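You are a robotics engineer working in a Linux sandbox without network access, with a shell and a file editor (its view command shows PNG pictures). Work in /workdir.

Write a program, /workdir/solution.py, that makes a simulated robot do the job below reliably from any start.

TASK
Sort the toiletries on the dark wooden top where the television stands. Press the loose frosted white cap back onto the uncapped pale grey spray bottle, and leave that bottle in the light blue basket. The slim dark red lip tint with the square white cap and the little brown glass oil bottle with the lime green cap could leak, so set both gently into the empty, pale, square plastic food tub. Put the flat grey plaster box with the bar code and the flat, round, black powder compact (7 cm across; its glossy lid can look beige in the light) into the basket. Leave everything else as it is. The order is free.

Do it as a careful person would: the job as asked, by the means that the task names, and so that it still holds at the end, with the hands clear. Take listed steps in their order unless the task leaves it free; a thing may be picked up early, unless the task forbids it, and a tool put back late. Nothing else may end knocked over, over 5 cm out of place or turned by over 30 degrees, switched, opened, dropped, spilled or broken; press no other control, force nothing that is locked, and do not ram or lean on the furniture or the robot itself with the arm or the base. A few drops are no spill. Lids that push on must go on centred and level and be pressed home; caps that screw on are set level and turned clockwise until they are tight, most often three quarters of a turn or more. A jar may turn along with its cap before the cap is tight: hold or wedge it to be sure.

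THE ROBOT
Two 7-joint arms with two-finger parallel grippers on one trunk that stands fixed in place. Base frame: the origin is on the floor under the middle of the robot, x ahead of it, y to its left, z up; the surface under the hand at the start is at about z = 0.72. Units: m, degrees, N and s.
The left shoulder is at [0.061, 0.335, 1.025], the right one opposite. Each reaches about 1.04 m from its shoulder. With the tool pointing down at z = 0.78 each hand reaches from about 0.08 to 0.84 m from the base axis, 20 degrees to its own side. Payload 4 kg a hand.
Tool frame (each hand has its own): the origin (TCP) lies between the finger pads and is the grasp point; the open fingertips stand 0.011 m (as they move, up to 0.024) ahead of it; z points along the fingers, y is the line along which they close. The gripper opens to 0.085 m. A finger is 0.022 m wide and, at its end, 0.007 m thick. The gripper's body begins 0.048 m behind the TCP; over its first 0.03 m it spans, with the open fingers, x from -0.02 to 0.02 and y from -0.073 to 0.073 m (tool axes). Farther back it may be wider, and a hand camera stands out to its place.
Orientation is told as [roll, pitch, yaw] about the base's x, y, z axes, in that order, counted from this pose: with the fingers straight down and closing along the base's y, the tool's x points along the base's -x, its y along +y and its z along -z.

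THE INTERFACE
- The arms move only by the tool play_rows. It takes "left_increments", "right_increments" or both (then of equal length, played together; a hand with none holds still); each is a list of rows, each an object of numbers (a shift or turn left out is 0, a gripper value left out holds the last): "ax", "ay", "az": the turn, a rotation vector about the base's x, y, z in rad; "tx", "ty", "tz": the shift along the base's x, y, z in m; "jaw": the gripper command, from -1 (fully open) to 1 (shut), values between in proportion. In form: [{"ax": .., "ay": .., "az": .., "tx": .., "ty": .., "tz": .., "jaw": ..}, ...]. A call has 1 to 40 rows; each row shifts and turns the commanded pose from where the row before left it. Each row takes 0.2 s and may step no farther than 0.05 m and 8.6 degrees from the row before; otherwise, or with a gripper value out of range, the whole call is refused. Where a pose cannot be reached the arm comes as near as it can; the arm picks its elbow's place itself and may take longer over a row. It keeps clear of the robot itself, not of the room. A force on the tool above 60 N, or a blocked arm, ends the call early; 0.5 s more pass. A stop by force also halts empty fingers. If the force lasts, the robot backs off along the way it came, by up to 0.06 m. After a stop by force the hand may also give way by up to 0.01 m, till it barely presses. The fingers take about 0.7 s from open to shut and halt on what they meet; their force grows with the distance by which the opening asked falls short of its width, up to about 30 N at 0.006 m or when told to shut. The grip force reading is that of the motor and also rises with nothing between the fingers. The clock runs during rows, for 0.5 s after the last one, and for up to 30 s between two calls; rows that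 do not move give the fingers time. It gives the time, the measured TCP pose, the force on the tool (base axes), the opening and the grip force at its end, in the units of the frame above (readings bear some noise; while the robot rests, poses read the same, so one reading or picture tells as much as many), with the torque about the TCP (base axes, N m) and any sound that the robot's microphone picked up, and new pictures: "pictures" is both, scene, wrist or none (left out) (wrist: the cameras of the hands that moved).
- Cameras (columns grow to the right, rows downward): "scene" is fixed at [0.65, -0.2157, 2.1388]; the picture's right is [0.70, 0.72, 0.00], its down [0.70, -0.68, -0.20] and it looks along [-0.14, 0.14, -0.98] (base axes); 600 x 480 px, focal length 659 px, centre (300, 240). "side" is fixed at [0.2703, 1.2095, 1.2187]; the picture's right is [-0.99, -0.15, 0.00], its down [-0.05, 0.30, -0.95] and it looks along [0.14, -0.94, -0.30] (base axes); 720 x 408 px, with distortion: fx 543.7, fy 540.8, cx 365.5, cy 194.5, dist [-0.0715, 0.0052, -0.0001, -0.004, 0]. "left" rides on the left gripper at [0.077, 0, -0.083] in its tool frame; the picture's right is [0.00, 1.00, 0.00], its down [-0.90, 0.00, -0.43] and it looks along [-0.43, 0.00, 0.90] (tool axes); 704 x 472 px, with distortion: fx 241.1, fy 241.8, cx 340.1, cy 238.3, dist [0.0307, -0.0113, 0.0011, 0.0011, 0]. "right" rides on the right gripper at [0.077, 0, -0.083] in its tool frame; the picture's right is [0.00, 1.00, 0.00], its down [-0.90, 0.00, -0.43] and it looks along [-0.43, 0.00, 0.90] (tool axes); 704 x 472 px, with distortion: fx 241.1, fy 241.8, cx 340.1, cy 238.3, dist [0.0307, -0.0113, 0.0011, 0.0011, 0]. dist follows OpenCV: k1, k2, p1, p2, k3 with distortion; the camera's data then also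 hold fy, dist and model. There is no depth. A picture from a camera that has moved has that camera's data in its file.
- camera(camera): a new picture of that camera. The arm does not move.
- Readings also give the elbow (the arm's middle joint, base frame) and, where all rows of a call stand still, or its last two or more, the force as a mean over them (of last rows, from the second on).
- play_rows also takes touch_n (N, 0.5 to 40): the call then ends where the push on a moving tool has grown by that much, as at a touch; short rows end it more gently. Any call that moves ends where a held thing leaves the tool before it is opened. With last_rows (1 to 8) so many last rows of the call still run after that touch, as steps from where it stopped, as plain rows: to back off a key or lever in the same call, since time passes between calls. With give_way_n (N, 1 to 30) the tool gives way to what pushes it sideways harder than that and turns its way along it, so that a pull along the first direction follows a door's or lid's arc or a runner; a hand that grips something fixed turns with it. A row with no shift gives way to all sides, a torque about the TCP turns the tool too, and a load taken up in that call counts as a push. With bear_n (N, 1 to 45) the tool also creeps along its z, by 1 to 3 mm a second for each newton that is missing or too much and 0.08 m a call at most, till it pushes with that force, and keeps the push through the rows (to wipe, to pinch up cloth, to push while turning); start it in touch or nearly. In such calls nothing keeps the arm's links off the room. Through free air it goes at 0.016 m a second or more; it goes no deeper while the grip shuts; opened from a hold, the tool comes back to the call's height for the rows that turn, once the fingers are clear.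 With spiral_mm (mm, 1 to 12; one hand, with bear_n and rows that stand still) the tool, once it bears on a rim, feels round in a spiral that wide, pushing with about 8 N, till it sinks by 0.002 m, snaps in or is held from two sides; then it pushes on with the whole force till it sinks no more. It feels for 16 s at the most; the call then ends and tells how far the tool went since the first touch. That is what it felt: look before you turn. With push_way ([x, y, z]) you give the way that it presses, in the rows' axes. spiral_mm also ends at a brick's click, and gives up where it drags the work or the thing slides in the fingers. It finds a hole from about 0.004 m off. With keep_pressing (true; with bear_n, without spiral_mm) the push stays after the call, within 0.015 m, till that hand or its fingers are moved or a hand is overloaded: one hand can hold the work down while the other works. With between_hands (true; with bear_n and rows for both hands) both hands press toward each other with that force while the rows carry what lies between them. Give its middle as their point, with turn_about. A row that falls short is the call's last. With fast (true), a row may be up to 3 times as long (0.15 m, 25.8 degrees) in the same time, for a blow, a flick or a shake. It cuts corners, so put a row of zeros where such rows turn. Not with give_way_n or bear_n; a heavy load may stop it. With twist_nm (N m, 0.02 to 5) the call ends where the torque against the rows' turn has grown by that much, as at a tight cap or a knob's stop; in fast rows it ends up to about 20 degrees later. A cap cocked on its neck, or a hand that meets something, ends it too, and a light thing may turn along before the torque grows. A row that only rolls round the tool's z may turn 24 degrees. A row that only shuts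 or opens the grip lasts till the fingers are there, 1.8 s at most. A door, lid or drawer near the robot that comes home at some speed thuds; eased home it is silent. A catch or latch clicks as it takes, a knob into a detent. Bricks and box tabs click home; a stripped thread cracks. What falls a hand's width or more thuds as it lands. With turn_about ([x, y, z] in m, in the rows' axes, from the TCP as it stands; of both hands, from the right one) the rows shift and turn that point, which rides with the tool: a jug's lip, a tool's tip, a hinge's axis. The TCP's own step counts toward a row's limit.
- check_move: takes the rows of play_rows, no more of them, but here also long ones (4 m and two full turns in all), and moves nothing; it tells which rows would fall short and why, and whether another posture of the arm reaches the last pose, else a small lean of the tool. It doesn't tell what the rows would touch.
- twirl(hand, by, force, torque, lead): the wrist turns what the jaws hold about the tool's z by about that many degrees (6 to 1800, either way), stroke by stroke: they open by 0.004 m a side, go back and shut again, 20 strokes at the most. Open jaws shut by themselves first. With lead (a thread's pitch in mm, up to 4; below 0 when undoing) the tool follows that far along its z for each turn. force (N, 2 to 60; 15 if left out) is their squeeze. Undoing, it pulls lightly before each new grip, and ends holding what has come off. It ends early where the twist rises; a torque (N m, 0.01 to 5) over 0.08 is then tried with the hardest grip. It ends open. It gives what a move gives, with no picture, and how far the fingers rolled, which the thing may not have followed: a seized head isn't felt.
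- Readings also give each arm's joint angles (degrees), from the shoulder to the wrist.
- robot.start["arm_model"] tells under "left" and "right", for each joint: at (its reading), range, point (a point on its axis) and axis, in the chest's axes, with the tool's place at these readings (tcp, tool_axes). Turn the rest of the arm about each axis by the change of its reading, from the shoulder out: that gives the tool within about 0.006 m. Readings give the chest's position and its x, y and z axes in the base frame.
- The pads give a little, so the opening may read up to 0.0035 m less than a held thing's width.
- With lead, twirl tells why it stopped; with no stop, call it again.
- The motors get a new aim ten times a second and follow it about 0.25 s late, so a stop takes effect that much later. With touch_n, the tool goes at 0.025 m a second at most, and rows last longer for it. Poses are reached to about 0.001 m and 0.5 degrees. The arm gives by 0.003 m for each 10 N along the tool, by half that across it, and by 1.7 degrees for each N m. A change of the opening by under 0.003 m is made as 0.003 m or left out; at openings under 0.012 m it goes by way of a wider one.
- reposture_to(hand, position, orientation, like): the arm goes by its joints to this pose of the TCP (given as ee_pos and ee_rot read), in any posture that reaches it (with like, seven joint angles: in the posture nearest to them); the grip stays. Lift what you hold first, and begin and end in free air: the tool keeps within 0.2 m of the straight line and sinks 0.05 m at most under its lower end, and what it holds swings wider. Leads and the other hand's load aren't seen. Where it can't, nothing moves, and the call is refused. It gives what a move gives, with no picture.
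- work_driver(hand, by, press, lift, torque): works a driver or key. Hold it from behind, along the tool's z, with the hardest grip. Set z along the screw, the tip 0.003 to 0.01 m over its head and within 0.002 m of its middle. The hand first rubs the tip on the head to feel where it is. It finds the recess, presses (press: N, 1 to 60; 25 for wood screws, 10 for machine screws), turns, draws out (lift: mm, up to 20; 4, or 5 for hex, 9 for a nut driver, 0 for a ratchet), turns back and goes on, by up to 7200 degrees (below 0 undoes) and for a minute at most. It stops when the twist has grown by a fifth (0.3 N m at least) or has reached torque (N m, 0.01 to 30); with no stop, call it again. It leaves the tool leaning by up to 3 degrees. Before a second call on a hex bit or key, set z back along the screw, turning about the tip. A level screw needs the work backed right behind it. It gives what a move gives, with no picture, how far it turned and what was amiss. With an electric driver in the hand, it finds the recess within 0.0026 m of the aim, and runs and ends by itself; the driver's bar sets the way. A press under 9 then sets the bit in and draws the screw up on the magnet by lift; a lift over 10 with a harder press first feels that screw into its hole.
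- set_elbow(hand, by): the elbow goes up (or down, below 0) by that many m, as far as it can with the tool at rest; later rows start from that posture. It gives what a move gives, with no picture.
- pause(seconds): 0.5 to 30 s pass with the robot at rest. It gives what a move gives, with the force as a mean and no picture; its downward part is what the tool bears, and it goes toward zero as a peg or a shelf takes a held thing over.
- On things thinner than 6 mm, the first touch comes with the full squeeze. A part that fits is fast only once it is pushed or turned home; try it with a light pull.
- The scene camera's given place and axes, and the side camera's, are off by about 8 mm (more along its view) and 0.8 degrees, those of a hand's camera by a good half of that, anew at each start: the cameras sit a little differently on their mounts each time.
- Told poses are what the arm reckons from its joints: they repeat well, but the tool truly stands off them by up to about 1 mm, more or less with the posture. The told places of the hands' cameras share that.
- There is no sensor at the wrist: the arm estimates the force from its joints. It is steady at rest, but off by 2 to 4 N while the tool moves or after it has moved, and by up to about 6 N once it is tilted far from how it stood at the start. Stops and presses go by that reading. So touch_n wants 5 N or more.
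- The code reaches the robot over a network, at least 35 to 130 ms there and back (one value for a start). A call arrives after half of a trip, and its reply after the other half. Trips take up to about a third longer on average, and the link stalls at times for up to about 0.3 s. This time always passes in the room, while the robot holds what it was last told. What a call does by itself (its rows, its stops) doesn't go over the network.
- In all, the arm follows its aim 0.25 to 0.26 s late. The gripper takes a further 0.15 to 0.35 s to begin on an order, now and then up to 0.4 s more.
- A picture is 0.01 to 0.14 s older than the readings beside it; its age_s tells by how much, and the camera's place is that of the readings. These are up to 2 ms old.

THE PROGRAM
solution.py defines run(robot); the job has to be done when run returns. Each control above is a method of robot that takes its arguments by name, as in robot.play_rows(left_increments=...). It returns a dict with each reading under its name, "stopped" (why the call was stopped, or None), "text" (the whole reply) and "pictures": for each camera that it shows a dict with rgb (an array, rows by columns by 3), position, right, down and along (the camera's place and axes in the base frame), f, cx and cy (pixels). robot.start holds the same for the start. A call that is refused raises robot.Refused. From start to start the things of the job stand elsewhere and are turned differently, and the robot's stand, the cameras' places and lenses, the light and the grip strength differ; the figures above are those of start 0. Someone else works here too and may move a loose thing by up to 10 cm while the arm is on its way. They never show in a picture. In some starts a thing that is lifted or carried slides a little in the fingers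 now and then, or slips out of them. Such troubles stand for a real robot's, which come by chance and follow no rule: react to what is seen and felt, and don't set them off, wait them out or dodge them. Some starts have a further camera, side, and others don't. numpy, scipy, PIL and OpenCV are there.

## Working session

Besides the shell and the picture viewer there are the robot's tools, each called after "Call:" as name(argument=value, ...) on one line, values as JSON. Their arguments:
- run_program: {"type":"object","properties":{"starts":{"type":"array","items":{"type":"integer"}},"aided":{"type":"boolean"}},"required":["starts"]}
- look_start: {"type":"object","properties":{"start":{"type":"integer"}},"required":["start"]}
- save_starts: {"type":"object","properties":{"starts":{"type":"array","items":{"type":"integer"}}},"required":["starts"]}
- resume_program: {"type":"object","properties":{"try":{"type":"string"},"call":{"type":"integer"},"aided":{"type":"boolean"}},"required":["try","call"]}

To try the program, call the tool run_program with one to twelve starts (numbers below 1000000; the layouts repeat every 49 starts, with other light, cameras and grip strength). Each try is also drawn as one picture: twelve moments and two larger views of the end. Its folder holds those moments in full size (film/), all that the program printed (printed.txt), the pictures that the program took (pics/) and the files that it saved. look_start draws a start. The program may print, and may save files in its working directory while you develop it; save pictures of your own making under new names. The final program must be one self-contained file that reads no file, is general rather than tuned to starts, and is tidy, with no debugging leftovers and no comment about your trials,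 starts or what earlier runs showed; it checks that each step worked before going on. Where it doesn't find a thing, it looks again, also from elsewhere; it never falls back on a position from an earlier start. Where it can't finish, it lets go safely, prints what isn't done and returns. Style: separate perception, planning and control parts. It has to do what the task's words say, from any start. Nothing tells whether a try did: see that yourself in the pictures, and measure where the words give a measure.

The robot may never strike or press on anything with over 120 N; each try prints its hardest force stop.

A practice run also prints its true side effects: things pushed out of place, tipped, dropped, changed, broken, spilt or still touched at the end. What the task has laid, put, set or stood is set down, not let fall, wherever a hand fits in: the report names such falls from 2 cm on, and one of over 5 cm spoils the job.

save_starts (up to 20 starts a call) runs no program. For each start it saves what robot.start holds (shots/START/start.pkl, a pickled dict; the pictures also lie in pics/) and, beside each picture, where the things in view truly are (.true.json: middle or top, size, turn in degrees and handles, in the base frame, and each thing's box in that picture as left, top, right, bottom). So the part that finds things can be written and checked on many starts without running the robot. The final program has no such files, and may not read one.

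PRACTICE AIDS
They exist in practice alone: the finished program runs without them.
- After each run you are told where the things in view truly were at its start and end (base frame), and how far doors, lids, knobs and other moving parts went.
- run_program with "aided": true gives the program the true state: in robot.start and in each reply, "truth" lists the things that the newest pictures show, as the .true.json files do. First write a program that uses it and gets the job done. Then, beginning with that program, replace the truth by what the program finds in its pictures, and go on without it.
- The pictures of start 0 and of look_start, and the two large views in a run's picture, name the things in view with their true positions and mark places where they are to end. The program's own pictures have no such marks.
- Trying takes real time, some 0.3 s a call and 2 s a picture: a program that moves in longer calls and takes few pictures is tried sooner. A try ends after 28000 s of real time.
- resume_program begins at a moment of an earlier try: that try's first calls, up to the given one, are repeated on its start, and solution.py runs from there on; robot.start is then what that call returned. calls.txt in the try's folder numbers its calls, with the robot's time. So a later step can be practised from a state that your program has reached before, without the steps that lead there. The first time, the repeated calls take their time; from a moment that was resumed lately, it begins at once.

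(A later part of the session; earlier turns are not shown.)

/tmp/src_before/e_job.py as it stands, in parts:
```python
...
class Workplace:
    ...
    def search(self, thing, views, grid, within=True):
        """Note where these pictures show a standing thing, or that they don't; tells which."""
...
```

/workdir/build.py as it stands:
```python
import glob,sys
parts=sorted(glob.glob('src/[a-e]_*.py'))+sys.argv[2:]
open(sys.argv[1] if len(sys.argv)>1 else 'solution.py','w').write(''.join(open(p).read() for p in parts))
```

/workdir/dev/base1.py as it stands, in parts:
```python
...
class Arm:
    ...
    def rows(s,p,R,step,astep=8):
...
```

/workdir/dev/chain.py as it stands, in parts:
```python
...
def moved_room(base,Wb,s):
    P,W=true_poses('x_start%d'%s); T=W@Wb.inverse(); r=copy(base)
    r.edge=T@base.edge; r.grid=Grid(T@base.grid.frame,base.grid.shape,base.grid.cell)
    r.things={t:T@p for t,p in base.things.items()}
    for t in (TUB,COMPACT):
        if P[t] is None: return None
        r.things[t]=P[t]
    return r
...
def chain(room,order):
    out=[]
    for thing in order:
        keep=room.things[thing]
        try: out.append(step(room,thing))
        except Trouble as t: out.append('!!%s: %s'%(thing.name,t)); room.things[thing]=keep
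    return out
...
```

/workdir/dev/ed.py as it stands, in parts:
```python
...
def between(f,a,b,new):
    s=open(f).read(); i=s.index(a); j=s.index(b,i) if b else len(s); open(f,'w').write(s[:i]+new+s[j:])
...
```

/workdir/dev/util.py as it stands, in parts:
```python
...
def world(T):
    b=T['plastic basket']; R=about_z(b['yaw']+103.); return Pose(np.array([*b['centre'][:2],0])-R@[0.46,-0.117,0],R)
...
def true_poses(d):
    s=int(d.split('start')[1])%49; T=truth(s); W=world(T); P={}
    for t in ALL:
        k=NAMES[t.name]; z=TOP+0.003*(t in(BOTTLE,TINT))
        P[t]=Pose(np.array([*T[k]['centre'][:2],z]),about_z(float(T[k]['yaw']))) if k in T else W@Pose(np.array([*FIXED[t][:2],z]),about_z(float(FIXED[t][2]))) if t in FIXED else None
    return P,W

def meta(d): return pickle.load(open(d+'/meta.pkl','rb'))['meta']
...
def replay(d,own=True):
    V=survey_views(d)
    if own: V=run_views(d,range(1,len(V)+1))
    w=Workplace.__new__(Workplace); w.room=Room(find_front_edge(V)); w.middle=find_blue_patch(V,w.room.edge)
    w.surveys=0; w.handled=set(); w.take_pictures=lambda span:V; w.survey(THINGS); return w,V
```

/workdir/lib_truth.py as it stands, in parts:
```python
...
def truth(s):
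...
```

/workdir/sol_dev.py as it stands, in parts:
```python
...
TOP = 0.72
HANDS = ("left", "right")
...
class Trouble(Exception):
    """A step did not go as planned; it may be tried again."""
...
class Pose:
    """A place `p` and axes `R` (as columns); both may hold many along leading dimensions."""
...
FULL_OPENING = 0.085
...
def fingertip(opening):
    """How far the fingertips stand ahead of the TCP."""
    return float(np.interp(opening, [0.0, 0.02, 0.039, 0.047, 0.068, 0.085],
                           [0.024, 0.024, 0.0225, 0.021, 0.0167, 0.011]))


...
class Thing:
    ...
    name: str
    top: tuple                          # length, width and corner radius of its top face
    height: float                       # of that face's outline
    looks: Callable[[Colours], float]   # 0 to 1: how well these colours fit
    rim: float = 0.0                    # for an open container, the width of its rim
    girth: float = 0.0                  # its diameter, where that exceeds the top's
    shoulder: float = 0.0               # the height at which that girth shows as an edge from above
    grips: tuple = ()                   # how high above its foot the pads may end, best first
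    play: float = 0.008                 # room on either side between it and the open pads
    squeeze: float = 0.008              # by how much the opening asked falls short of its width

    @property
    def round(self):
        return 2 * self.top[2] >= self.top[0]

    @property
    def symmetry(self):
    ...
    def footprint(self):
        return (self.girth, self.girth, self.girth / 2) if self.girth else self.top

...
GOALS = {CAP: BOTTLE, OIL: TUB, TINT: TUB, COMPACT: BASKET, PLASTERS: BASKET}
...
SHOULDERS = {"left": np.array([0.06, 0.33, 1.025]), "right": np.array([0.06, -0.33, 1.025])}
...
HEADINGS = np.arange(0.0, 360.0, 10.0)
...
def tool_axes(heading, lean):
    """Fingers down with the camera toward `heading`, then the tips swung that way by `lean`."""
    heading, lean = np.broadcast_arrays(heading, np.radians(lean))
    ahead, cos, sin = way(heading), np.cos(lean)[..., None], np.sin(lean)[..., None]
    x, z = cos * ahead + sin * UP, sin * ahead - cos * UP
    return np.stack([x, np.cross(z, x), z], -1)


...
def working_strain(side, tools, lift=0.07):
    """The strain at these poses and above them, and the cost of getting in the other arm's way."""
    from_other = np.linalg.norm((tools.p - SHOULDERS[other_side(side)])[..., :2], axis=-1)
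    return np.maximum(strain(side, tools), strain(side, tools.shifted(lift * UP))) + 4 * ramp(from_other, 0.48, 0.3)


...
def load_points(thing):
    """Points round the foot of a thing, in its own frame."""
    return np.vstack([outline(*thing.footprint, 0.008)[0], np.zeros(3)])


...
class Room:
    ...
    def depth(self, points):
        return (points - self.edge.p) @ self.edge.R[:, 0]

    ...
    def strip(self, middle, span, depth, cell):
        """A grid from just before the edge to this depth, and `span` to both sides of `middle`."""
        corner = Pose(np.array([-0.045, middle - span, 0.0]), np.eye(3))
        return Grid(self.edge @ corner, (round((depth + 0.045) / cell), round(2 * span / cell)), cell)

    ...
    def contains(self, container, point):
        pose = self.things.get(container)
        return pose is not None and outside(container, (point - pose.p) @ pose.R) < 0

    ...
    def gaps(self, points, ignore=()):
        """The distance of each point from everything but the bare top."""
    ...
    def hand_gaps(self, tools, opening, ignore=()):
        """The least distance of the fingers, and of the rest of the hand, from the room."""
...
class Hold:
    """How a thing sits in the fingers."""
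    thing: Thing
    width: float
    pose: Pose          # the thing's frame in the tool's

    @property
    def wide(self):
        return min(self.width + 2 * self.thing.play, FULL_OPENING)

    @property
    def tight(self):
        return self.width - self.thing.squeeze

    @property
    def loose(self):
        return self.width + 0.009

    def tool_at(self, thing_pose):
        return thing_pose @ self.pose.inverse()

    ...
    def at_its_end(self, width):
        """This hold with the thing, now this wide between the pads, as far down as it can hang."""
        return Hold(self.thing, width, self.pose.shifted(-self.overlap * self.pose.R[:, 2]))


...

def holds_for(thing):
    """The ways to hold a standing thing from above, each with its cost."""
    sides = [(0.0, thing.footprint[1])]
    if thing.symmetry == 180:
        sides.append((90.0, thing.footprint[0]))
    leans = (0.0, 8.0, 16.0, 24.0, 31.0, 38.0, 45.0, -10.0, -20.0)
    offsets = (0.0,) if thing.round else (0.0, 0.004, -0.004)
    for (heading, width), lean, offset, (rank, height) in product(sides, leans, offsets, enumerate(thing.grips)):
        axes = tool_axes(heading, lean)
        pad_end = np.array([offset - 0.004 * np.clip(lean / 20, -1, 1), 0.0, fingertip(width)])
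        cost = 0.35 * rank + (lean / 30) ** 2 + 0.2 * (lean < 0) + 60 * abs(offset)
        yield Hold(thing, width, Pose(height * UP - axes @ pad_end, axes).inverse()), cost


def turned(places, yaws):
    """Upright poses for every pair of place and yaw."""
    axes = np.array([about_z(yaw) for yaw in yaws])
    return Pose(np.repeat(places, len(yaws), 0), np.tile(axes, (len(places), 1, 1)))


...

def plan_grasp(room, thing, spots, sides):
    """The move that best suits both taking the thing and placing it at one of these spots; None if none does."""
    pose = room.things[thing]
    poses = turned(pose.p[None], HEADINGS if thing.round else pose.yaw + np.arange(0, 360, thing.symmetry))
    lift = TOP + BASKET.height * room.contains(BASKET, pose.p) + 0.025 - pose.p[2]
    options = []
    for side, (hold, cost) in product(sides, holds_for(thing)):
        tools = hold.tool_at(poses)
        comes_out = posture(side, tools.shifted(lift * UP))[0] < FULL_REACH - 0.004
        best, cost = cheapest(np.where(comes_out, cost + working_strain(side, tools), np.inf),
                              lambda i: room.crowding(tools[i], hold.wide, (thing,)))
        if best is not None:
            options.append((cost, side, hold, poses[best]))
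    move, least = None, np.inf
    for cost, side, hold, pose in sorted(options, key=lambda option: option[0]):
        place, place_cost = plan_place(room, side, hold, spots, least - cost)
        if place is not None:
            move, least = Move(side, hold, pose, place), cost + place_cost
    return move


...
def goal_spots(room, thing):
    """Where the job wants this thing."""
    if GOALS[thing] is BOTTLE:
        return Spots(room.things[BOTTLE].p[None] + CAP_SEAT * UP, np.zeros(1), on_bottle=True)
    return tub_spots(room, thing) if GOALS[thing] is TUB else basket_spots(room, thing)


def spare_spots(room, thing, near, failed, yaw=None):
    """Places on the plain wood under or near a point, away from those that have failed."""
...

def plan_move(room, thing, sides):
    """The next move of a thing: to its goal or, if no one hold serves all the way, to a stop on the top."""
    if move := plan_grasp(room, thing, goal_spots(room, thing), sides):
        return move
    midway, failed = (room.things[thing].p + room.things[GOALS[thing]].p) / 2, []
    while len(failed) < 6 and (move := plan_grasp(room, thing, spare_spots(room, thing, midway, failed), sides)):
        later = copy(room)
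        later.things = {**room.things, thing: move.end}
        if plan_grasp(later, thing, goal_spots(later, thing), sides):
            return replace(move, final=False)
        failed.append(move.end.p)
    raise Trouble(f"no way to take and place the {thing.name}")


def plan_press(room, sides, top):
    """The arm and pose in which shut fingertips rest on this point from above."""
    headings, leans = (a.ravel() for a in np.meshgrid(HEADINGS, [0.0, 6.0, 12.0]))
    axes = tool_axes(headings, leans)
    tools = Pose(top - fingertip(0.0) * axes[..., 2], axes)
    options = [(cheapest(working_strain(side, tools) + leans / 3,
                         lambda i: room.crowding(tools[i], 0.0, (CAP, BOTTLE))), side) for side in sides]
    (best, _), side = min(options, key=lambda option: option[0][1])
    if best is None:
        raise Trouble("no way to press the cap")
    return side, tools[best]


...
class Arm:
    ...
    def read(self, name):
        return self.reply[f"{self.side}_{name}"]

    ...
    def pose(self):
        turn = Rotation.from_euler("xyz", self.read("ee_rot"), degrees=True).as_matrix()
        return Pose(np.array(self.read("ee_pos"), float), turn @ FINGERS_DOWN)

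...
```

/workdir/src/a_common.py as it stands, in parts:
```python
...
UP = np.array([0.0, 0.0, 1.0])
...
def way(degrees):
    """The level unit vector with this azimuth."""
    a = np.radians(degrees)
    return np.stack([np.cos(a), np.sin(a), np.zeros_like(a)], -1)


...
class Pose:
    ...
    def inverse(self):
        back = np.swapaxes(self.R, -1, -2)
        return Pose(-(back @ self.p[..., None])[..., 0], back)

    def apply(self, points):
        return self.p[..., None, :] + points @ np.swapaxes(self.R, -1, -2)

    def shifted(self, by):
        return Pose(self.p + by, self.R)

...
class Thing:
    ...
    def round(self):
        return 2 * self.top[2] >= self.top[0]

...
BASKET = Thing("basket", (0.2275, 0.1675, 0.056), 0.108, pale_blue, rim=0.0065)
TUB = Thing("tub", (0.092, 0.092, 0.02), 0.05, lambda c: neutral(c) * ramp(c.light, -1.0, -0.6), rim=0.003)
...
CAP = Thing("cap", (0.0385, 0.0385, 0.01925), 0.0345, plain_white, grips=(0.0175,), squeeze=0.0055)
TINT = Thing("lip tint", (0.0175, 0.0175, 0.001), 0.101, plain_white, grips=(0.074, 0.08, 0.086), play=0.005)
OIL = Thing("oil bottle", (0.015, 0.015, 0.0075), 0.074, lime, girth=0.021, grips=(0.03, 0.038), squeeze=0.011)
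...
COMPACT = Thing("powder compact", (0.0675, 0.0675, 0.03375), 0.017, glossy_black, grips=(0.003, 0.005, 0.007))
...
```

View /workdir/runs/033_start34/film.png

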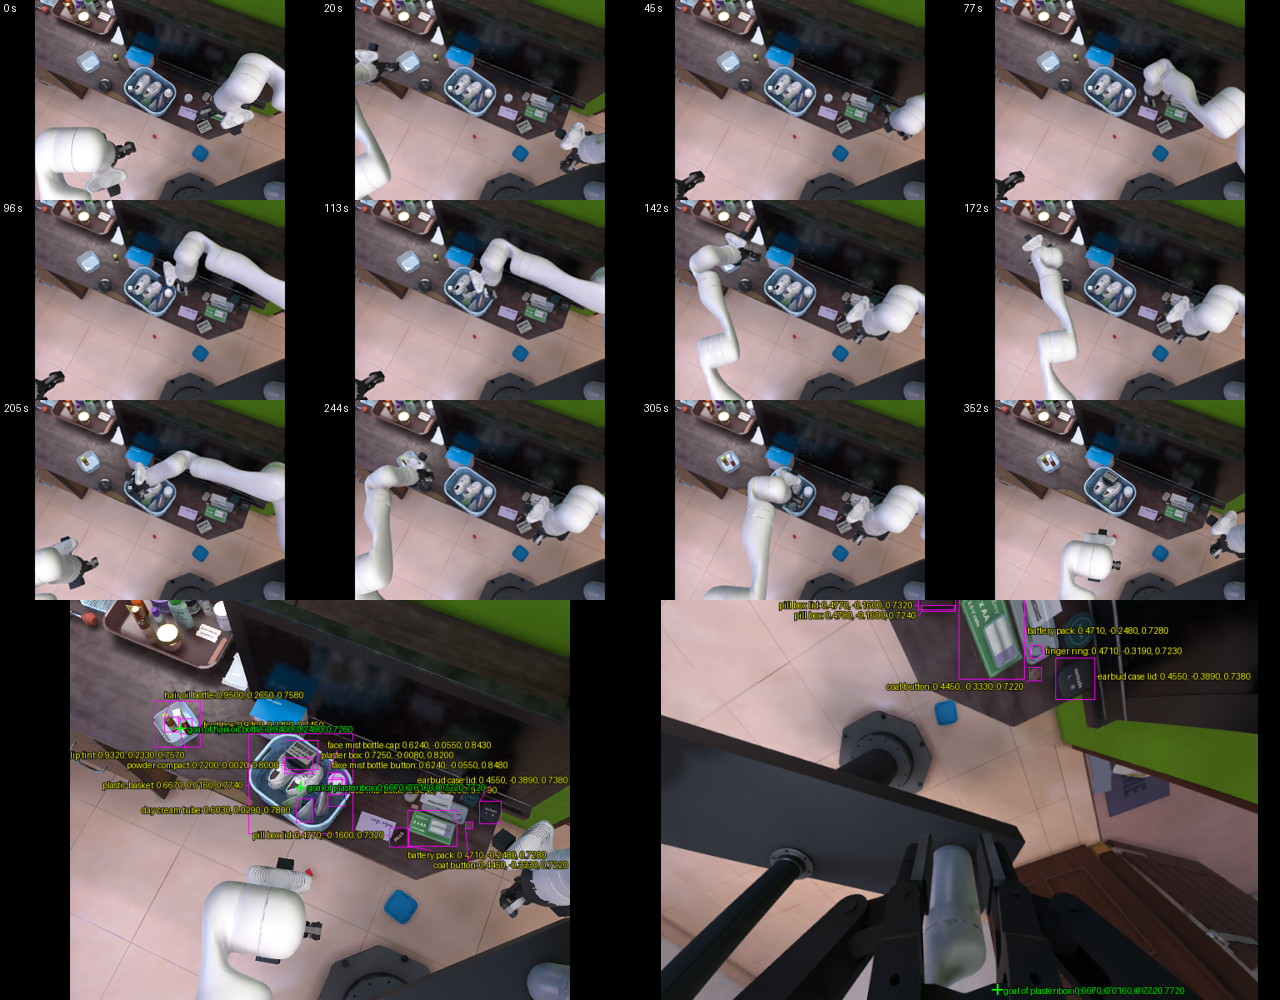

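```bash
cd /workdir && cat /tmp/moved1.txt | cut -c1-420; for s in 34 1011 38; do echo == $s; grep -A22 'PUT oil' runs/033_start$s/log.txt | grep -E 'grip|STOOD|lower|locate' | cut -c1-150; done
```

```text
2 l0/0.666 l31/0.663 l31/0.688 !!powder compact: no way to take and place the powder compact r-20/0.682 {'tub': ([0.88, 0.25], 0.11), 'cap': ([0.52, -0.15], 0.14), 'oil ': ([0.85, 0.14], 0.17), 'powd': ([0.96, 0.32], 0.12), 'plas': ([0.36, -0.17], 0.05)}
8 l0/0.666 l24/0.704 l31/0.706 !!powder compact: no way to take and place the powder compact r-20/0.682 {'tub': ([0.89, 0.3], 0.09), 'cap': ([0.52, -0.15], 0.14), 'oil ': ([0.76, 0.16], 0.09), 'powd': ([0.95, 0.2], 0.2), 'plas': ([0.36, -0.17], 0.05)}
20 r0/0.657 l45/0.710 STOP[r38/0.693 [0.81 0.14] bare 0.058]l31/0.705 l24/0.693 r-20/0.703 
27 l0/0.482 !!oil bottle: no free way for the left hand l16/0.699 l8/0.544 l-20/0.532 {'tub': ([0.54, 0.95], 0.15), 'cap': ([0.52, 0.31], 0.14), 'oil ': ([0.58, 0.75], 0.2), 'powd': ([0.45, 0.72], 0.07), 'plas': ([0.42, 0.19], 0.05)}
28 r0/0.613 l45/0.719 STOP[l8/0.709 [0.72 0.14] bare 0.036]l45/0.725 l16/0.661 r-20/0.655 
31 r0/0.657 l31/0.720 STOP[r38/0.707 [0.82 0.16] bare 0.075]l38/0.724 l24/0.651 r-20/0.703 
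34 r0/0.657 !!oil bottle: no way to take and place the oil bottle !!lip tint: no way to take and place the lip tint l24/0.656 r-20/0.704 {'tub': ([1.03, 0.21], 0.19), 'cap': ([0.59, -0.15], 0.14), 'oil ': ([0.94, 0.15], 0.18), 'powd': ([0.83, 0.19], 0.07), 'plas': ([0.43, -0.17], 0.05)}
38 r0/0.613 l31/0.688 STOP[r31/0.686 [0.79 0.11] bare 0.069]l38/0.705 l16/0.674 r-20/0.655 
45 r0/0.569 l45/0.707 !!lip tint: no way to take and place the lip tint l16/0.642 r-20/0.613 {'tub': ([1.0, 0.23], 0.16), 'cap': ([0.52, -0.22], 0.14), 'oil ': ([0.88, 0.08], 0.18), 'powd': ([0.74, 0.11], 0.06), 'plas': ([0.36, -0.24], 0.05)}
47 r0/0.569 !!oil bottle: no way to take and place the oil bottle STOP[l24/0.691 [0.86 0.18] bare 0.028]l38/0.722 l16/0.660 r-20/0.609 {'tub': ([0.99, 0.24], 0.15), 'cap': ([0.52, -0.22], 0.14), 'oil ': ([0.83, 0.01], 0.2), 'powd': ([0.71, 0.09], 0.06), 'plas': ([0.36, -0.24], 0.05)}
48 r0/0.613 l45/0.695 STOP[l24/0.709 [0.82 0.15] bare 0.093]l31/0.711 l16/0.678 r-20/0.655 
== 34
201.6   lower 0.8594 False r [0.7064, 0.0874, 0.8593] h70 l38 q[4, 37, 50] F[0.3, -0.1, -0.8] o0.0279/0
205.0   lower 0.8304 False r [0.7054, 0.0867, 0.83] h70 l38 q[4, 33, 50] F[2.3, -0.1, -1.2] o0.0279/0
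206.3   grip r [0.7056, 0.087, 0.8306] h70 l38 q[4, 33, 50] F[2.2, -0.2, -0.8] o0.0180/22
217.1   lower 0.8396 False r [0.8005, 0.1556, 0.839] h39 l38 q[7, 36, 7] F[1.2, -0.2, 0.8] o0.0180/22
219.9   lower 0.7876 True r [0.8017, 0.1556, 0.8276] h39 l38 q[7, 36, 7] F[0.1, -0.7, 1.6] o0.0180/22
222.3 STOOD [0.809 0.162 0.72 ]
227.6 locate lip tint err [-0.5, -0.7, -0.0] tilt 0 None
238.4   lower 0.8564 False l [0.8042, 0.1699, 0.8561] h-50 l31 q[-14, 46, 56] F[0.9, -1.3, -1.0] o0.0268/0
241.4   lower 0.8166 False l [0.8035, 0.17, 0.8175] h-50 l31 q[-14, 42, 57] F[0.1, -1.1, -0.4] o0.0268/0
242.9   grip l [0.8048, 0.1698, 0.8175] h-50 l31 q[-14, 42, 57] F[0.8, -1.5, 0.4] o0.0180/22
258.8   lower 0.8295 False l [0.9226, 0.2323, 0.8289] h0 l31 q[-14, 50, -4] F[-0.5, 0.0, -1.0] o0.0180/22
== 1011
198.8   lower 0.8594 False r [0.7074, 0.0902, 0.8593] h70 l31 q[-21, 48, 57] F[-0.9, 1.1, 0.9] o0.0280/0
203.8   lower 0.8316 False r [0.7069, 0.0896, 0.8314] h69 l31 q[-21, 44, 59] F[0.1, -0.1, 1.1] o0.0280/0
205.1   grip r [0.7068, 0.0895, 0.8312] h69 l31 q[-21, 43, 59] F[-0.8, 0.5, 1.4] o0.0179/16
216.5   lower 0.8403 False r [0.7522, 0.1665, 0.8404] h39 l31 q[-17, 45, 12] F[-0.6, -0.8, -0.5] o0.0179/16
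218.9   lower 0.7883 True r [0.7528, 0.1664, 0.8284] h39 l31 q[-17, 44, 12] F[-0.4, -1.2, 2.0] o0.0179/16
221.3 STOOD [0.759 0.172 0.72 ]
226.3 locate lip tint err [-0.4, 0.1, 0.0] tilt 0 None
239.4   lower 0.8564 False l [0.751, 0.1669, 0.8572] h40 l31 q[33, 54, -83] F[-0.1, 0.2, -0.1] o0.0269/0
246.4   lower 0.8226 False l [0.7522, 0.1669, 0.8212] h39 l31 q[34, 50, -85] F[0.2, -0.7, 0.3] o0.0269/0
247.8   grip l [0.7523, 0.1668, 0.8217] h39 l31 q[34, 50, -85] F[0.3, -0.7, 0.6] o0.0179/15
265.6   lower 0.8292 False l [0.8986, 0.2932, 0.8279] h19 l31 q[30, 50, -40] F[0.6, 0.6, -0.1] o0.0179/15
== 38
171.8   lower 0.8594 False l [0.6738, 0.0611, 0.8593] h-111 l16 q[4, 77, 90] F[1.1, 2.2, 0.6] o0.0268/0
173.9   lower 0.8341 False l [0.674, 0.0612, 0.8341] h-111 l16 q[4, 74, 90] F[0.0, 1.4, 1.9] o0.0268/0
175.2   grip l [0.6739, 0.0613, 0.8341] h-111 l16 q[4, 74, 90] F[0.0, 1.4, 1.9] o0.0180/20
193.2   lower 0.8431 False l [0.8054, 0.1471, 0.8429] h-10 l16 q[1, 61, -5] F[-0.3, 0.9, -0.1] o0.0180/21
195.8   lower 0.7911 True l [0.806, 0.1467, 0.8312] h-10 l16 q[1, 59, -5] F[0.2, 0.3, 1.2] o0.0180/21
198.0 STOOD [0.805 0.147 0.72 ]
204.1 locate lip tint err [0.1, 0.4, 0.0] tilt 0 None
208.5   lower 0.8564 False l [0.7962, 0.1483, 0.8562] h-10 l31 q[3, 28, -6] F[-0.9, 0.4, 0.1] o0.0271/0
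211.4   lower 0.8286 False l [0.796, 0.1494, 0.8303] h-10 l31 q[3, 25, -6] F[-1.5, 0.9, -0.6] o0.0271/0
212.9   grip l [0.7959, 0.1494, 0.829] h-10 l31 q[3, 25, -6] F[-1.3, 0.8, -0.3] o0.0180/21
227.9   lower 0.8440 False l [0.9174, 0.2192, 0.8435] h-9 l31 q[2, 50, 3] F[-0.1, 0.4, 0.3] o0.0180/20
```

```bash
cd /workdir && cat > tmp.py <<'EOF'
from dev.util import *
seen={}
for s in range(49):
    T=truth(s); W=world(T)
    for k,t in T.items():
        c=(W.inverse().apply(np.array([t['centre']]))[0])
        if 'size' in t and (c[0]<0.36 or abs(c[1])>0.6) : seen.setdefault(k,(c.round(2).tolist(),t.get('size')))
for k,v in seen.items(): print(k,v)
m=meta('runs/033_start34'); print(m[-1]['side'],m[-1]['ee_pos'])
EOF
python tmp.py; tail -12 runs/033_start34/calls.txt | cut -c1-200; grep -H 'confirm.*False' runs/0[23]*/log.txt | grep -v '0\.00 ' | cut -c1-140 | head -40
```

```text
left [0.6209, 0.0275, 0.9378]
336 343.1 s check_move
337 344.1 s play_rows
338 344.2 s check_move
339 345.6 s play_rows
340 345.7 s camera
341 345.9 s check_move
342 346.9 s play_rows
343 347.0 s camera
344 348.4 s check_move
345 350.8 s play_rows
346 350.9 s check_move
347 352.3 s play_rows
runs/020_start11/log.txt:216.4 confirm#42 plaster box False 0.48 1.00 err [-4.4, 1.0, 5.1] tilt 35
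runs/020_start11/log.txt:224.1 confirm#44 powder compact False 0.06 1.00 err [20.6, 63.1, -0.5] tilt 0
runs/020_start11/log.txt:230.3 confirm#47 powder compact False 0.10 1.00 err [21.8, 62.2, -0.5] tilt 0
runs/020_start11/log.txt:258.4 confirm#54 powder compact False 0.41 0.84 err [-9.3, 4.2, -0.1] tilt 31
runs/020_start11/log.txt:312.4 confirm#73 lip tint False 0.25 0.92 err [3.6, 0.6, -7.2] tilt 0
runs/020_start21/log.txt:273.1 confirm#49 powder compact False 0.43 1.00 err [-1.5, 6.1, 4.7] tilt 18
runs/020_start22/log.txt:294.9 confirm#44 plaster box False 0.44 1.00 err [-3.1, 7.8, 1.3] tilt 21
runs/020_start22/log.txt:330.7 confirm#51 powder compact False 0.38 1.00 err [-2.7, 1.2, -0.1] tilt 21
runs/020_start32/log.txt:313.4 confirm#65 powder compact False 0.42 1.00 err [-2.6, 2.9, -4.9] tilt 16
runs/020_start36/log.txt:285.8 confirm#46 plaster box False 0.45 1.00 err [-2.0, 2.8, 3.6] tilt 26
runs/020_start36/log.txt:353.8 confirm#67 lip tint False 0.34 1.00 err [-1.4, 2.1, 5.8] tilt 0
runs/020_start36/log.txt:353.8 confirm#67 powder compact False 0.16 1.00 err [12.4, -6.4, -0.5] tilt 0
runs/020_start36/log.txt:394.2 confirm#74 powder compact False 0.40 1.00 err [-3.3, 4.1, -0.9] tilt 20
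runs/020_start46/log.txt:203.9 confirm#36 lip tint False 0.14 0.88 err [-0.2, -5.3, -4.8] tilt 0
runs/020_start46/log.txt:274.8 confirm#50 powder compact False 0.25 1.00 err [-1.8, 8.0, 0.2] tilt 25
runs/021_start52/log.txt:352.7 confirm#78 powder compact False 0.38 1.00 err [-2.9, 4.8, 9.4] tilt 23
runs/021_start52/log.txt:389.0 confirm#85 plaster box False 0.35 0.90 err [-12.0, 12.4, 2.3] tilt 23
runs/021_start52/log.txt:440.6 confirm#104 lip tint False 0.42 1.00 err [0.4, -0.3, -3.9] tilt 0
runs/021_start57/log.txt:234.0 confirm#42 powder compact False 0.44 0.67 err [-6.6, 5.9, 8.3] tilt 25
runs/021_start61/log.txt:214.3 confirm#41 powder compact False 0.29 1.00 err [-7.1, 2.3, 9.1] tilt 26
runs/021_start61/log.txt:247.2 confirm#48 plaster box False 0.19 1.00 err [-14.9, 1.4, 8.6] tilt 25
runs/021_start65/log.txt:219.0 confirm#41 powder compact False 0.38 1.00 err [-0.1, 4.4, 7.9] tilt 23
runs/021_start68/log.txt:239.1 confirm#43 powder compact False 0.44 1.00 err [-3.4, 5.4, 10.8] tilt 25
runs/021_start75/log.txt:207.1 confirm#43 powder compact False 0.49 0.99 err [-5.0, 6.1, 8.9] tilt 23
runs/021_start75/log.txt:239.2 confirm#50 plaster box False 0.22 0.87 err [-10.1, 9.0, 3.4] tilt 22
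runs/021_start86/log.txt:228.0 confirm#43 powder compact False 0.34 1.00 err [-2.6, 4.9, 11.1] tilt 24
runs/021_start86/log.txt:263.4 confirm#50 plaster box False 0.39 0.80 err [-4.9, 7.4, -0.6] tilt 24
runs/021_start93/log.txt:277.6 confirm#56 powder compact False 0.07 1.00 err [-2.7, 81.3, -0.5] tilt 0
runs/021_start93/log.txt:282.4 confirm#59 powder compact False 0.07 1.00 err [-3.0, 91.2, -0.5] tilt 0
runs/021_start93/log.txt:317.0 confirm#66 powder compact False 0.15 1.00 err [-10.5, 5.1, 13.3] tilt 25
runs/021_start93/log.txt:419.4 confirm#93 plaster box False 0.41 1.00 err [-1.2, 8.6, 12.1] tilt 31
runs/024_start100/log.txt:271.0 confirm#50 plaster box False 0.26 1.00 err [-3.0, 6.6, 1.3] tilt 22
runs/024_start101/log.txt:240.2 confirm#43 powder compact False 0.36 0.71 err [-5.2, 8.6, 11.0] tilt 25
runs/024_start101/log.txt:277.5 confirm#50 plaster box False 0.29 1.00 err [-5.7, 7.7, -1.2] tilt 25
runs/024_start102/log.txt:218.4 confirm#42 powder compact False 0.39 1.00 err [-0.8, 4.9, 7.7] tilt 23
runs/024_start103/log.txt:234.7 confirm#43 powder compact False 0.42 0.54 err [-4.8, 4.6, 9.0] tilt 23
runs/024_start103/log.txt:323.3 confirm#69 plaster box False 0.47 0.92 err [-5.4, 7.1, 3.5] tilt 22
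runs/024_start104/log.txt:239.5 confirm#42 powder compact False 0.42 1.00 err [-0.5, 0.8, 7.6] tilt 23
runs/024_start105/log.txt:221.9 confirm#42 powder compact False 0.32 1.00 err [-2.1, 5.6, 9.4] tilt 25
runs/024_start106/log.txt:234.1 confirm#43 powder compact False 0.47 0.93 err [-4.1, 7.8, 11.3] tilt 25
```

```bash
cd /workdir && ls runs/033_start34 runs/033_start34/film | head -40
```

```text
runs/033_start34:
calls.txt
film
film.png
log.txt
meta.pkl
pics
printed.txt
solution.py

runs/033_start34/film:
00_0s.png
01_20s.png
02_45s.png
03_77s.png
04_96s.png
05_113s.png
06_142s.png
07_172s.png
08_205s.png
09_244s.png
10_305s.png
11_352s.png
```

```bash
cd /workdir && grep -H 'confirm.*False' runs/0[123]*/log.txt | python -c "
import sys,re
for l in sys.stdin:
    m=re.search(r'err \[(.*?)\]',l)
    if m:
        e=list(map(float,m.group(1).split(',')))
        if (e[0]**2+e[1]**2)**.5>28 and 'tilt 0' in l: print(l.strip()[5:130])
" | head -30; python - <<'EOF'
from PIL import Image
import glob
fs=['runs/033_start34/film/11_352s.png','shots/34/pics/'+sorted(__import__('os').listdir('shots/34/pics'))[0]]
print(sorted(__import__('os').listdir('shots/34/pics')))
ims=[Image.open('runs/033_start34/film/11_352s.png').convert('RGB'),Image.open('start0/pics/000_side.png').convert('RGB')]
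m=Image.new('RGB',(sum(i.width for i in ims),max(i.height for i in ims))); x=0
for i in ims: m.paste(i,(x,0)); x+=i.width
m.save('pics/m.png')
EOF
```

```text
015_start35/log.txt:196.9 confirm#38 powder compact False 0.09 0.81 err [7.8, -64.1, -0.5] tilt 0
017_start22/log.txt:183.2 confirm#40 powder compact False 0.12 0.88 err [-61.2, -47.0, -0.5] tilt 0
020_start11/log.txt:224.1 confirm#44 powder compact False 0.06 1.00 err [20.6, 63.1, -0.5] tilt 0
020_start11/log.txt:230.3 confirm#47 powder compact False 0.10 1.00 err [21.8, 62.2, -0.5] tilt 0
021_start93/log.txt:277.6 confirm#56 powder compact False 0.07 1.00 err [-2.7, 81.3, -0.5] tilt 0
021_start93/log.txt:282.4 confirm#59 powder compact False 0.07 1.00 err [-3.0, 91.2, -0.5] tilt 0
024_start52/log.txt:296.8 confirm#58 powder compact False 0.07 1.00 err [-64.5, -13.4, -0.5] tilt 0
024_start52/log.txt:303.1 confirm#61 powder compact False 0.08 1.00 err [-58.5, -13.2, -0.5] tilt 0
024_start52/log.txt:312.0 confirm#62 powder compact False 0.15 1.00 err [-147.5, -111.7, 83.3] tilt 0
024_start52/log.txt:316.5 confirm#65 powder compact False 0.19 0.82 err [-145.9, -114.7, 83.3] tilt 0
026_start107/log.txt: 57.1 confirm#16 cap False 0.03 0.00 err [-69.1, 28.1, -0.7] tilt 0
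026_start107/log.txt: 61.0 confirm#19 cap False 0.20 0.25 err [-64.9, 28.6, -0.7] tilt 0
026_start107/log.txt:122.8 confirm#25 oil bottle False 0.13 0.00 err [17.3, 60.5, 2.0] tilt 0
026_start107/log.txt:127.4 confirm#28 oil bottle False 0.06 0.00 err [16.7, 57.9, 2.0] tilt 0
026_start107/log.txt:146.4 confirm#33 tub False 0.05 1.00 err [59.8, 67.8, 0.0] tilt 0
026_start107/log.txt:150.9 confirm#36 tub False 0.04 1.00 err [59.4, 68.0, 0.0] tilt 0
026_start107/log.txt:231.5 confirm#48 powder compact False 0.10 1.00 err [-66.9, 2.3, -0.5] tilt 0
026_start107/log.txt:239.9 confirm#51 powder compact False 0.10 1.00 err [-66.3, -2.6, -0.5] tilt 0
026_start107/log.txt:282.7 confirm#59 plaster box False 0.12 0.78 err [-26.7, -19.1, 0.0] tilt 0
026_start107/log.txt:286.4 confirm#62 plaster box False 0.10 0.78 err [-30.2, -20.3, 0.0] tilt 0
026_start108/log.txt: 78.5 confirm#17 cap False 0.22 0.00 err [-32.6, -21.1, -0.7] tilt 0
026_start108/log.txt: 82.7 confirm#20 cap False 0.15 0.00 err [-34.0, -19.5, -0.7] tilt 0
026_start108/log.txt:153.3 confirm#26 oil bottle False 0.09 0.00 err [47.8, 35.0, 2.0] tilt 0
026_start108/log.txt:157.9 confirm#29 oil bottle False 0.06 0.00 err [50.8, 36.2, 2.0] tilt 0
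026_start108/log.txt:227.2 confirm#51 tub False 0.04 1.00 err [33.5, -82.4, -0.0] tilt 0
026_start108/log.txt:373.4 confirm#73 plaster box False 0.11 0.84 err [-24.9, -25.7, 0.0] tilt 0
026_start108/log.txt:377.5 confirm#76 plaster box False 0.13 0.78 err [-23.3, -27.4, 0.0] tilt 0
026_start110/log.txt: 75.5 confirm#17 cap False 0.17 0.00 err [-55.8, -5.8, -0.7] tilt 0
026_start110/log.txt: 79.9 confirm#20 cap False 0.12 0.00 err [-56.6, -0.4, -0.8] tilt 0
026_start110/log.txt:132.5 confirm#26 oil bottle False 0.12 0.00 err [-15.4, 32.0, 2.0] tilt 0
['000_left.json', '000_left.png', '000_left.true.json', '000_right.json', '000_right.png', '000_right.true.json', '000_scene.json', '000_scene.png', '000_scene.true.json', '000_side.json', '000_side.png', '000_side.true.json']
```

View /workdir/pics/m.png

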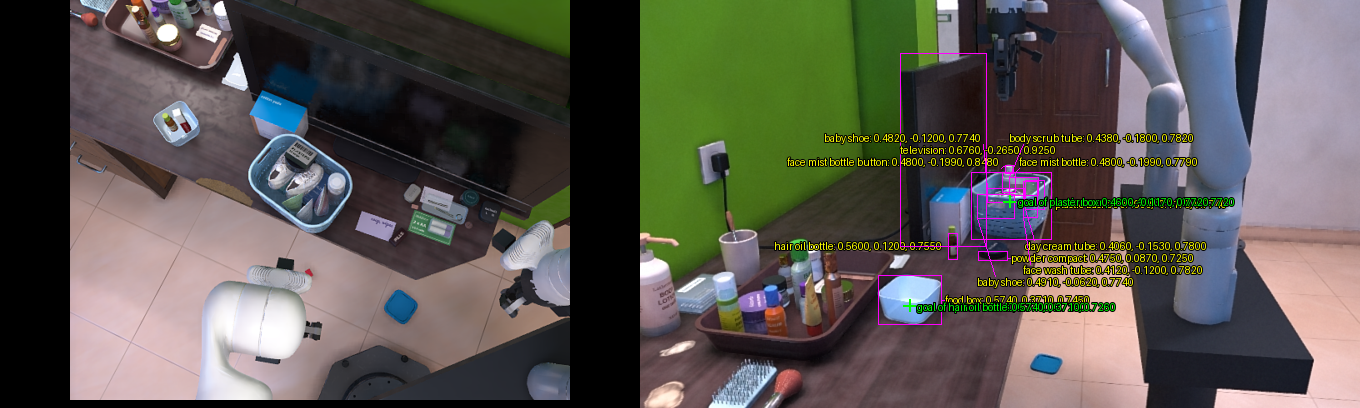

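```bash
cd /workdir && cat > dev/chain_compact.py <<'EOF'
from dev.chain import *
d=sys.argv[1]; w,V=replay(d); Wb=true_poses(d)[1]; del V
rng=np.random.default_rng(int(sys.argv[2])); n=bad=0
for s in range(int(sys.argv[3]),49,2):
    room=moved_room(w.room,Wb,s); W=true_poses('x_start%d'%s)[1]
    chain(room,[CAP,OIL,TINT]); home=room.things[COMPACT]; t=COMPACT
    for k in range(8):
        for _ in range(50):
            p=home.shifted(rng.uniform(0.06,0.1)*way(rng.uniform(0,360)))
            foot=p.shifted(0.012*UP).apply(load_points(t))
            if room.gaps(foot,(t,)).min()>0.004 and room.depth(foot).min()>0.0 and not room.contains(BASKET,p.p) and not room.contains(TUB,p.p): break
        else: continue
        room.things[t]=p; gap=room.gaps(foot,(t,)).min(); out=chain(room,[COMPACT]); n+=1; bad+='!!' in out[0]
        if '!!' in out[0] or 'STOP' in out[0]: print(s,out[0][:60],'at',p.p[:2].round(2),'W',W.inverse().apply(p.p[None])[0,:2].round(2),'gap %.3f'%gap,'from base %.2f'%np.linalg.norm(p.p[:2]),'shoulder %.2f'%np.linalg.norm((p.p-SHOULDERS['left'])[:2]),flush=True)
print(bad,'of',n)
EOF
(python -m dev.chain_compact runs/032_start1011 1 0 > /tmp/c0.txt 2>&1 &) ; python -m dev.chain_compact runs/031_start998 2 1 > /tmp/c1.txt 2>&1; sleep 20; cat /tmp/c0.txt /tmp/c1.txt
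```

```text
Traceback (most recent call last):
  File "/workdir/dev/chain_compact.py", line 2, in <module>
    d=sys.argv[1]; w,V=replay(d); Wb=true_poses(d)[1]; del V
                       ~~~~~~^^^
  File "/workdir/dev/util.py", line 50, in replay
    V=survey_views(d)
  File "/workdir/dev/util.py", line 31, in survey_views
    M=meta(d); n=0
  File "/workdir/dev/util.py", line 29, in meta
    def meta(d): return pickle.load(open(d+'/meta.pkl','rb'))['meta']
                                    ~~~~^^^^^^^^^^^^^^^^^^^^
FileNotFoundError: [Errno 2] No such file or directory: 'runs/031_start998/meta.pkl'
```

```bash
cd /workdir && python -m dev.chain_compact runs/032_start184 2 1 > /tmp/c1.txt 2>&1; cat /tmp/c0.txt /tmp/c1.txt
```

```text
14 !!powder compact: no way to take and place the powder compac at [0.93 0.23] W [0.54 0.33] gap 0.013 from base 0.96 shoulder 0.88
14 !!powder compact: no way to take and place the powder compac at [0.94 0.22] W [0.56 0.32] gap 0.021 from base 0.97 shoulder 0.89
14 !!powder compact: no way to take and place the powder compac at [0.93 0.22] W [0.55 0.31] gap 0.010 from base 0.96 shoulder 0.88
20 !!powder compact: no way to take and place the powder compac at [0.89 0.15] W [0.53 0.14] gap 0.005 from base 0.91 shoulder 0.85
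20 !!powder compact: no way to take and place the powder compac at [0.89 0.15] W [0.53 0.14] gap 0.006 from base 0.91 shoulder 0.85
20 !!powder compact: no way to take and place the powder compac at [0.87 0.15] W [0.51 0.12] gap 0.005 from base 0.89 shoulder 0.83
22 !!powder compact: no way to take and place the powder compac at [0.83 0.22] W [0.53 0.24] gap 0.007 from base 0.85 shoulder 0.77
34 !!powder compact: no way to take and place the powder compac at [0.79 0.12] W [0.48 0.04] gap 0.005 from base 0.80 shoulder 0.76
38 !!powder compact: no way to take and place the powder compac at [0.76 0.07] W [0.49 0.04] gap 0.008 from base 0.77 shoulder 0.75
40 !!powder compact: no way to take and place the powder compac at [0.76 0.14] W [0.49 0.04] gap 0.005 from base 0.77 shoulder 0.72
40 !!powder compact: no way to take and place the powder compac at [0.76 0.14] W [0.49 0.04] gap 0.004 from base 0.77 shoulder 0.73
48 !!powder compact: no way to take and place the powder compac at [0.77 0.07] W [0.49 0.04] gap 0.006 from base 0.77 shoulder 0.75
12 of 197
17 !!powder compact: no way to take and place the powder compac at [0.73 0.09] W [0.5  0.03] gap 0.004 from base 0.73 shoulder 0.71
23 !!powder compact: no way to take and place the powder compac at [0.7  0.05] W [0.51 0.03] gap 0.007 from base 0.70 shoulder 0.70
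25 !!powder compact: no way to take and place the powder compac at [0.72 0.1 ] W [0.49 0.03] gap 0.005 from base 0.73 shoulder 0.70
29 !!powder compact: no way to take and place the powder compac at [0.87 0.14] W [0.57 0.11] gap 0.007 from base 0.88 shoulder 0.83
31 !!powder compact: no way to take and place the powder compac at [0.8  0.11] W [0.48 0.04] gap 0.013 from base 0.80 shoulder 0.77
33 !!powder compact: no way to take and place the powder compac at [0.92 0.26] W [0.51 0.29] gap 0.007 from base 0.96 shoulder 0.86
37 !!powder compact: no way to take and place the powder compac at [0.87 0.14] W [0.57 0.11] gap 0.009 from base 0.88 shoulder 0.83
7 of 192
```

```bash
cd /workdir && cat > tmp.py <<'EOF'
from dev.chain import *
import sol_dev as S
w,V=replay('runs/032_start1011'); Wb=true_poses('runs/032_start1011')[1]; del V
for s,xy in [(14,(0.56,0.32)),(20,(0.53,0.14)),(22,(0.53,0.24)),(34,(0.48,0.04)),(38,(0.49,0.04)),(40,(0.49,0.04)),(31,(0.48,0.04)),(29,(0.57,0.11)),(33,(0.51,0.29)),(23,(0.51,0.03))]:
    room=moved_room(w.room,Wb,s); W=true_poses('x_start%d'%s)[1]; chain(room,[CAP,OIL,TINT])
    p=room.things[COMPACT]=W@Pose(np.array([*xy,TOP]),np.eye(3)); poses=turned(p.p[None],HEADINGS); rows=[]
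    t2=replace(COMPACT,grips=(0.003,0.005,0.007,0.009))
    for side,(hold,cost) in product(HANDS,holds_for(t2)):
        tools=hold.tool_at(poses); st=working_strain(side,tools); f,b=room.hand_gaps(tools,hold.wide,(COMPACT,)); m=np.where(np.isfinite(st),np.minimum(f,b-0.0025),-9)
        i=m.argmax(); rows.append((round(m[i],4),side,int(tools[i].yaw),round(np.degrees(np.arcsin(tools.R[i,2,0]))),round(f[i],4),round(b[i],4),round(cost,2)))
    print(s,xy,'gap',room.gaps(p.shifted(0.012*UP).apply(load_points(COMPACT)),(COMPACT,)).min().round(3),[tuple(map(str,r)) for r in sorted(rows)[::-1][:2]])
EOF
python tmp.py
```

```text
14 (0.56, 0.32) gap 0.02 [('-0.0027', 'left', '20', '38', '-0.0009', '-0.0002', '2.65'), ('-0.0032', 'left', '20', '38', '-0.0009', '-0.0007', '2.3')]
20 (0.53, 0.14) gap 0.006 [('-0.0027', 'left', '-10', '38', '-0.0027', '0.0019', '2.65'), ('-0.0029', 'left', '-10', '31', '-0.0029', '0.001', '2.12')]
22 (0.53, 0.24) gap 0.007 [('0.0021', 'left', '-10', '16', '0.0021', '0.0073', '1.33'), ('0.0001', 'left', '0', '16', '0.0001', '0.0056', '0.98')]
34 (0.48, 0.04) gap 0.003 [('-0.0043', 'left', '-80', '45', '-0.0043', '0.0044', '3.3'), ('-0.0043', 'left', '-80', '45', '-0.0043', '0.0044', '2.95')]
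38 (0.49, 0.04) gap 0.004 [('0.0008', 'left', '-90', '45', '0.0008', '0.0131', '3.3'), ('0.0008', 'left', '-90', '45', '0.0008', '0.0131', '2.95')]
40 (0.49, 0.04) gap 0.004 [('0.0008', 'left', '-90', '45', '0.0008', '0.0131', '3.3'), ('0.0008', 'left', '-90', '45', '0.0008', '0.0131', '2.95')]
31 (0.48, 0.04) gap 0.003 [('-0.0043', 'left', '-80', '45', '-0.0043', '0.0044', '3.3'), ('-0.0043', 'left', '-80', '45', '-0.0043', '0.0044', '2.95')]
29 (0.57, 0.11) gap 0.003 [('-0.0035', 'left', '-59', '38', '-0.0035', '0.0147', '2.65'), ('-0.0035', 'left', '-59', '38', '-0.0035', '0.0147', '2.3')]
33 (0.51, 0.29) gap 0.002 [('-0.0018', 'left', '-40', '45', '-0.0018', '0.0162', '3.3'), ('-0.0018', 'left', '-40', '45', '-0.0018', '0.0152', '2.95')]
23 (0.51, 0.03) gap 0.002 [('-0.0012', 'left', '-100', '45', '-0.0012', '0.0118', '3.3'), ('-0.0014', 'left', '-100', '45', '-0.0014', '0.0118', '2.95')]
```

```bash
cd /workdir && cat > /tmp/e1.py <<'EOF'
from dev.ed import *
sub(C,'''    pose: Pose          # the thing's frame in the tool's

    @property
    def wide(self):
        return min(self.width + 2 * self.thing.play, FULL_OPENING)
''','''    pose: Pose          # the thing's frame in the tool's
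    play: float         # room on either side between it and the open pads

    @property
    def wide(self):
        return min(self.width + 2 * self.play, FULL_OPENING)
''')
sub(C,'return Hold(self.thing, width, self.pose.shifted(-self.overlap * self.pose.R[:, 2]))','return replace(self, width=width, pose=self.pose.shifted(-self.overlap * self.pose.R[:, 2]))')
between(C,'def holds_for(','def turned(','''def holds_for(thing, play):
    """The ways to hold a standing thing from above, each with its cost."""
    sides = [(0.0, thing.footprint[1])]
    if thing.symmetry == 180:
        sides.append((90.0, thing.footprint[0]))
    leans = (0.0, 8.0, 16.0, 24.0, 31.0, 38.0, 45.0, -10.0, -20.0)
    offsets = (0.0,) if thing.round else (0.0, 0.004, -0.004)
    for (heading, width), lean, offset, (rank, height) in product(sides, leans, offsets, enumerate(thing.grips)):
        axes = tool_axes(heading, lean)
        pad_end = np.array([offset - 0.004 * np.clip(lean / 20, -1, 1), 0.0, fingertip(width)])
        height = max(height, 0.002 + 0.011 * abs(axes[2, 0]))   # a pad's lower corner has to clear the top
        cost = 0.35 * rank + (lean / 30) ** 2 + 0.2 * (lean < 0) + 60 * abs(offset)
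        yield Hold(thing, width, Pose(height * UP - axes @ pad_end, axes).inverse(), play), cost


''')
sub(C,'def plan_grasp(room, thing, spots, sides):','def plan_grasp(room, thing, spots, sides, play):')
sub(C,'product(sides, holds_for(thing))','product(sides, holds_for(thing, play))')
between(C,'def plan_move(','def plan_press(','''def plan_stopover(room, thing, sides, play):
    """A move to a place on the top from where the thing can be brought to its goal; None if there is none."""
    midway, failed = (room.things[thing].p + room.things[GOALS[thing]].p) / 2, []
    for _ in range(6):
        move = plan_grasp(room, thing, spare_spots(room, thing, midway, failed), sides, play)
        if move is None:
            break
        later = copy(room)
        later.things = {**room.things, thing: move.end}
        if plan_grasp(later, thing, goal_spots(later, thing), sides, thing.play):
            return replace(move, final=False)
        failed.append(move.end.p)
    return None


def plan_move(room, thing, sides):
    """The next move of a thing: right to its goal if one hold serves all the way, else to a stop on the top.

    Only where the thing is hemmed in are the fingers opened less than usual.
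    """
    for play in (thing.play, 0.0035):
        move = plan_grasp(room, thing, goal_spots(room, thing), sides, play) or plan_stopover(room, thing, sides, play)
        if move:
            return move
    raise Trouble(f"no way to take and place the {thing.name}")


''')
sub(A,'# room on either side between it and the open pads','# the usual room on either side between it and the open pads')
EOF
python -c "exec(open('/tmp/e1.py').read())"; python build.py sol_dev.py && awk 'length>120' src/*.py
(python -m dev.chain_compact runs/032_start1011 1 0 > /tmp/c0.txt 2>&1 &) ; python -m dev.chain_compact runs/032_start184 2 1 > /tmp/c1.txt 2>&1; sleep 20; cat /tmp/c0.txt /tmp/c1.txt
```

```text
14 !!powder compact: no way to take and place the powder compac at [0.93 0.23] W [0.54 0.33] gap 0.013 from base 0.96 shoulder 0.88
14 !!powder compact: no way to take and place the powder compac at [0.94 0.22] W [0.56 0.32] gap 0.021 from base 0.97 shoulder 0.89
14 !!powder compact: no way to take and place the powder compac at [0.93 0.22] W [0.55 0.31] gap 0.010 from base 0.96 shoulder 0.88
20 !!powder compact: no way to take and place the powder compac at [0.89 0.15] W [0.53 0.14] gap 0.005 from base 0.91 shoulder 0.85
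20 !!powder compact: no way to take and place the powder compac at [0.89 0.15] W [0.53 0.14] gap 0.006 from base 0.91 shoulder 0.85
22 !!powder compact: no way to take and place the powder compac at [0.83 0.22] W [0.53 0.24] gap 0.007 from base 0.85 shoulder 0.77
34 !!powder compact: no way to take and place the powder compac at [0.79 0.12] W [0.48 0.04] gap 0.005 from base 0.80 shoulder 0.76
38 !!powder compact: no way to take and place the powder compac at [0.76 0.07] W [0.49 0.04] gap 0.008 from base 0.77 shoulder 0.75
40 !!powder compact: no way to take and place the powder compac at [0.76 0.14] W [0.49 0.04] gap 0.005 from base 0.77 shoulder 0.72
40 !!powder compact: no room for the left hand at [0.76 0.14] W [0.49 0.04] gap 0.004 from base 0.77 shoulder 0.73
48 !!powder compact: no room for the left hand at [0.77 0.07] W [0.49 0.04] gap 0.006 from base 0.77 shoulder 0.75
11 of 197
17 !!powder compact: no way to take and place the powder compac at [0.73 0.09] W [0.5  0.03] gap 0.004 from base 0.73 shoulder 0.71
23 !!powder compact: no room for the left hand at [0.7  0.05] W [0.51 0.03] gap 0.007 from base 0.70 shoulder 0.70
25 !!powder compact: no room for the left hand at [0.72 0.1 ] W [0.49 0.03] gap 0.005 from base 0.73 shoulder 0.70
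29 !!powder compact: no way to take and place the powder compac at [0.87 0.14] W [0.57 0.11] gap 0.007 from base 0.88 shoulder 0.83
31 !!powder compact: no room for the left hand at [0.8  0.11] W [0.48 0.04] gap 0.013 from base 0.80 shoulder 0.77
33 !!powder compact: no way to take and place the powder compac at [0.92 0.26] W [0.51 0.29] gap 0.007 from base 0.96 shoulder 0.86
37 !!powder compact: no room for the left hand at [0.87 0.14] W [0.57 0.11] gap 0.009 from base 0.88 shoulder 0.83
7 of 192
```

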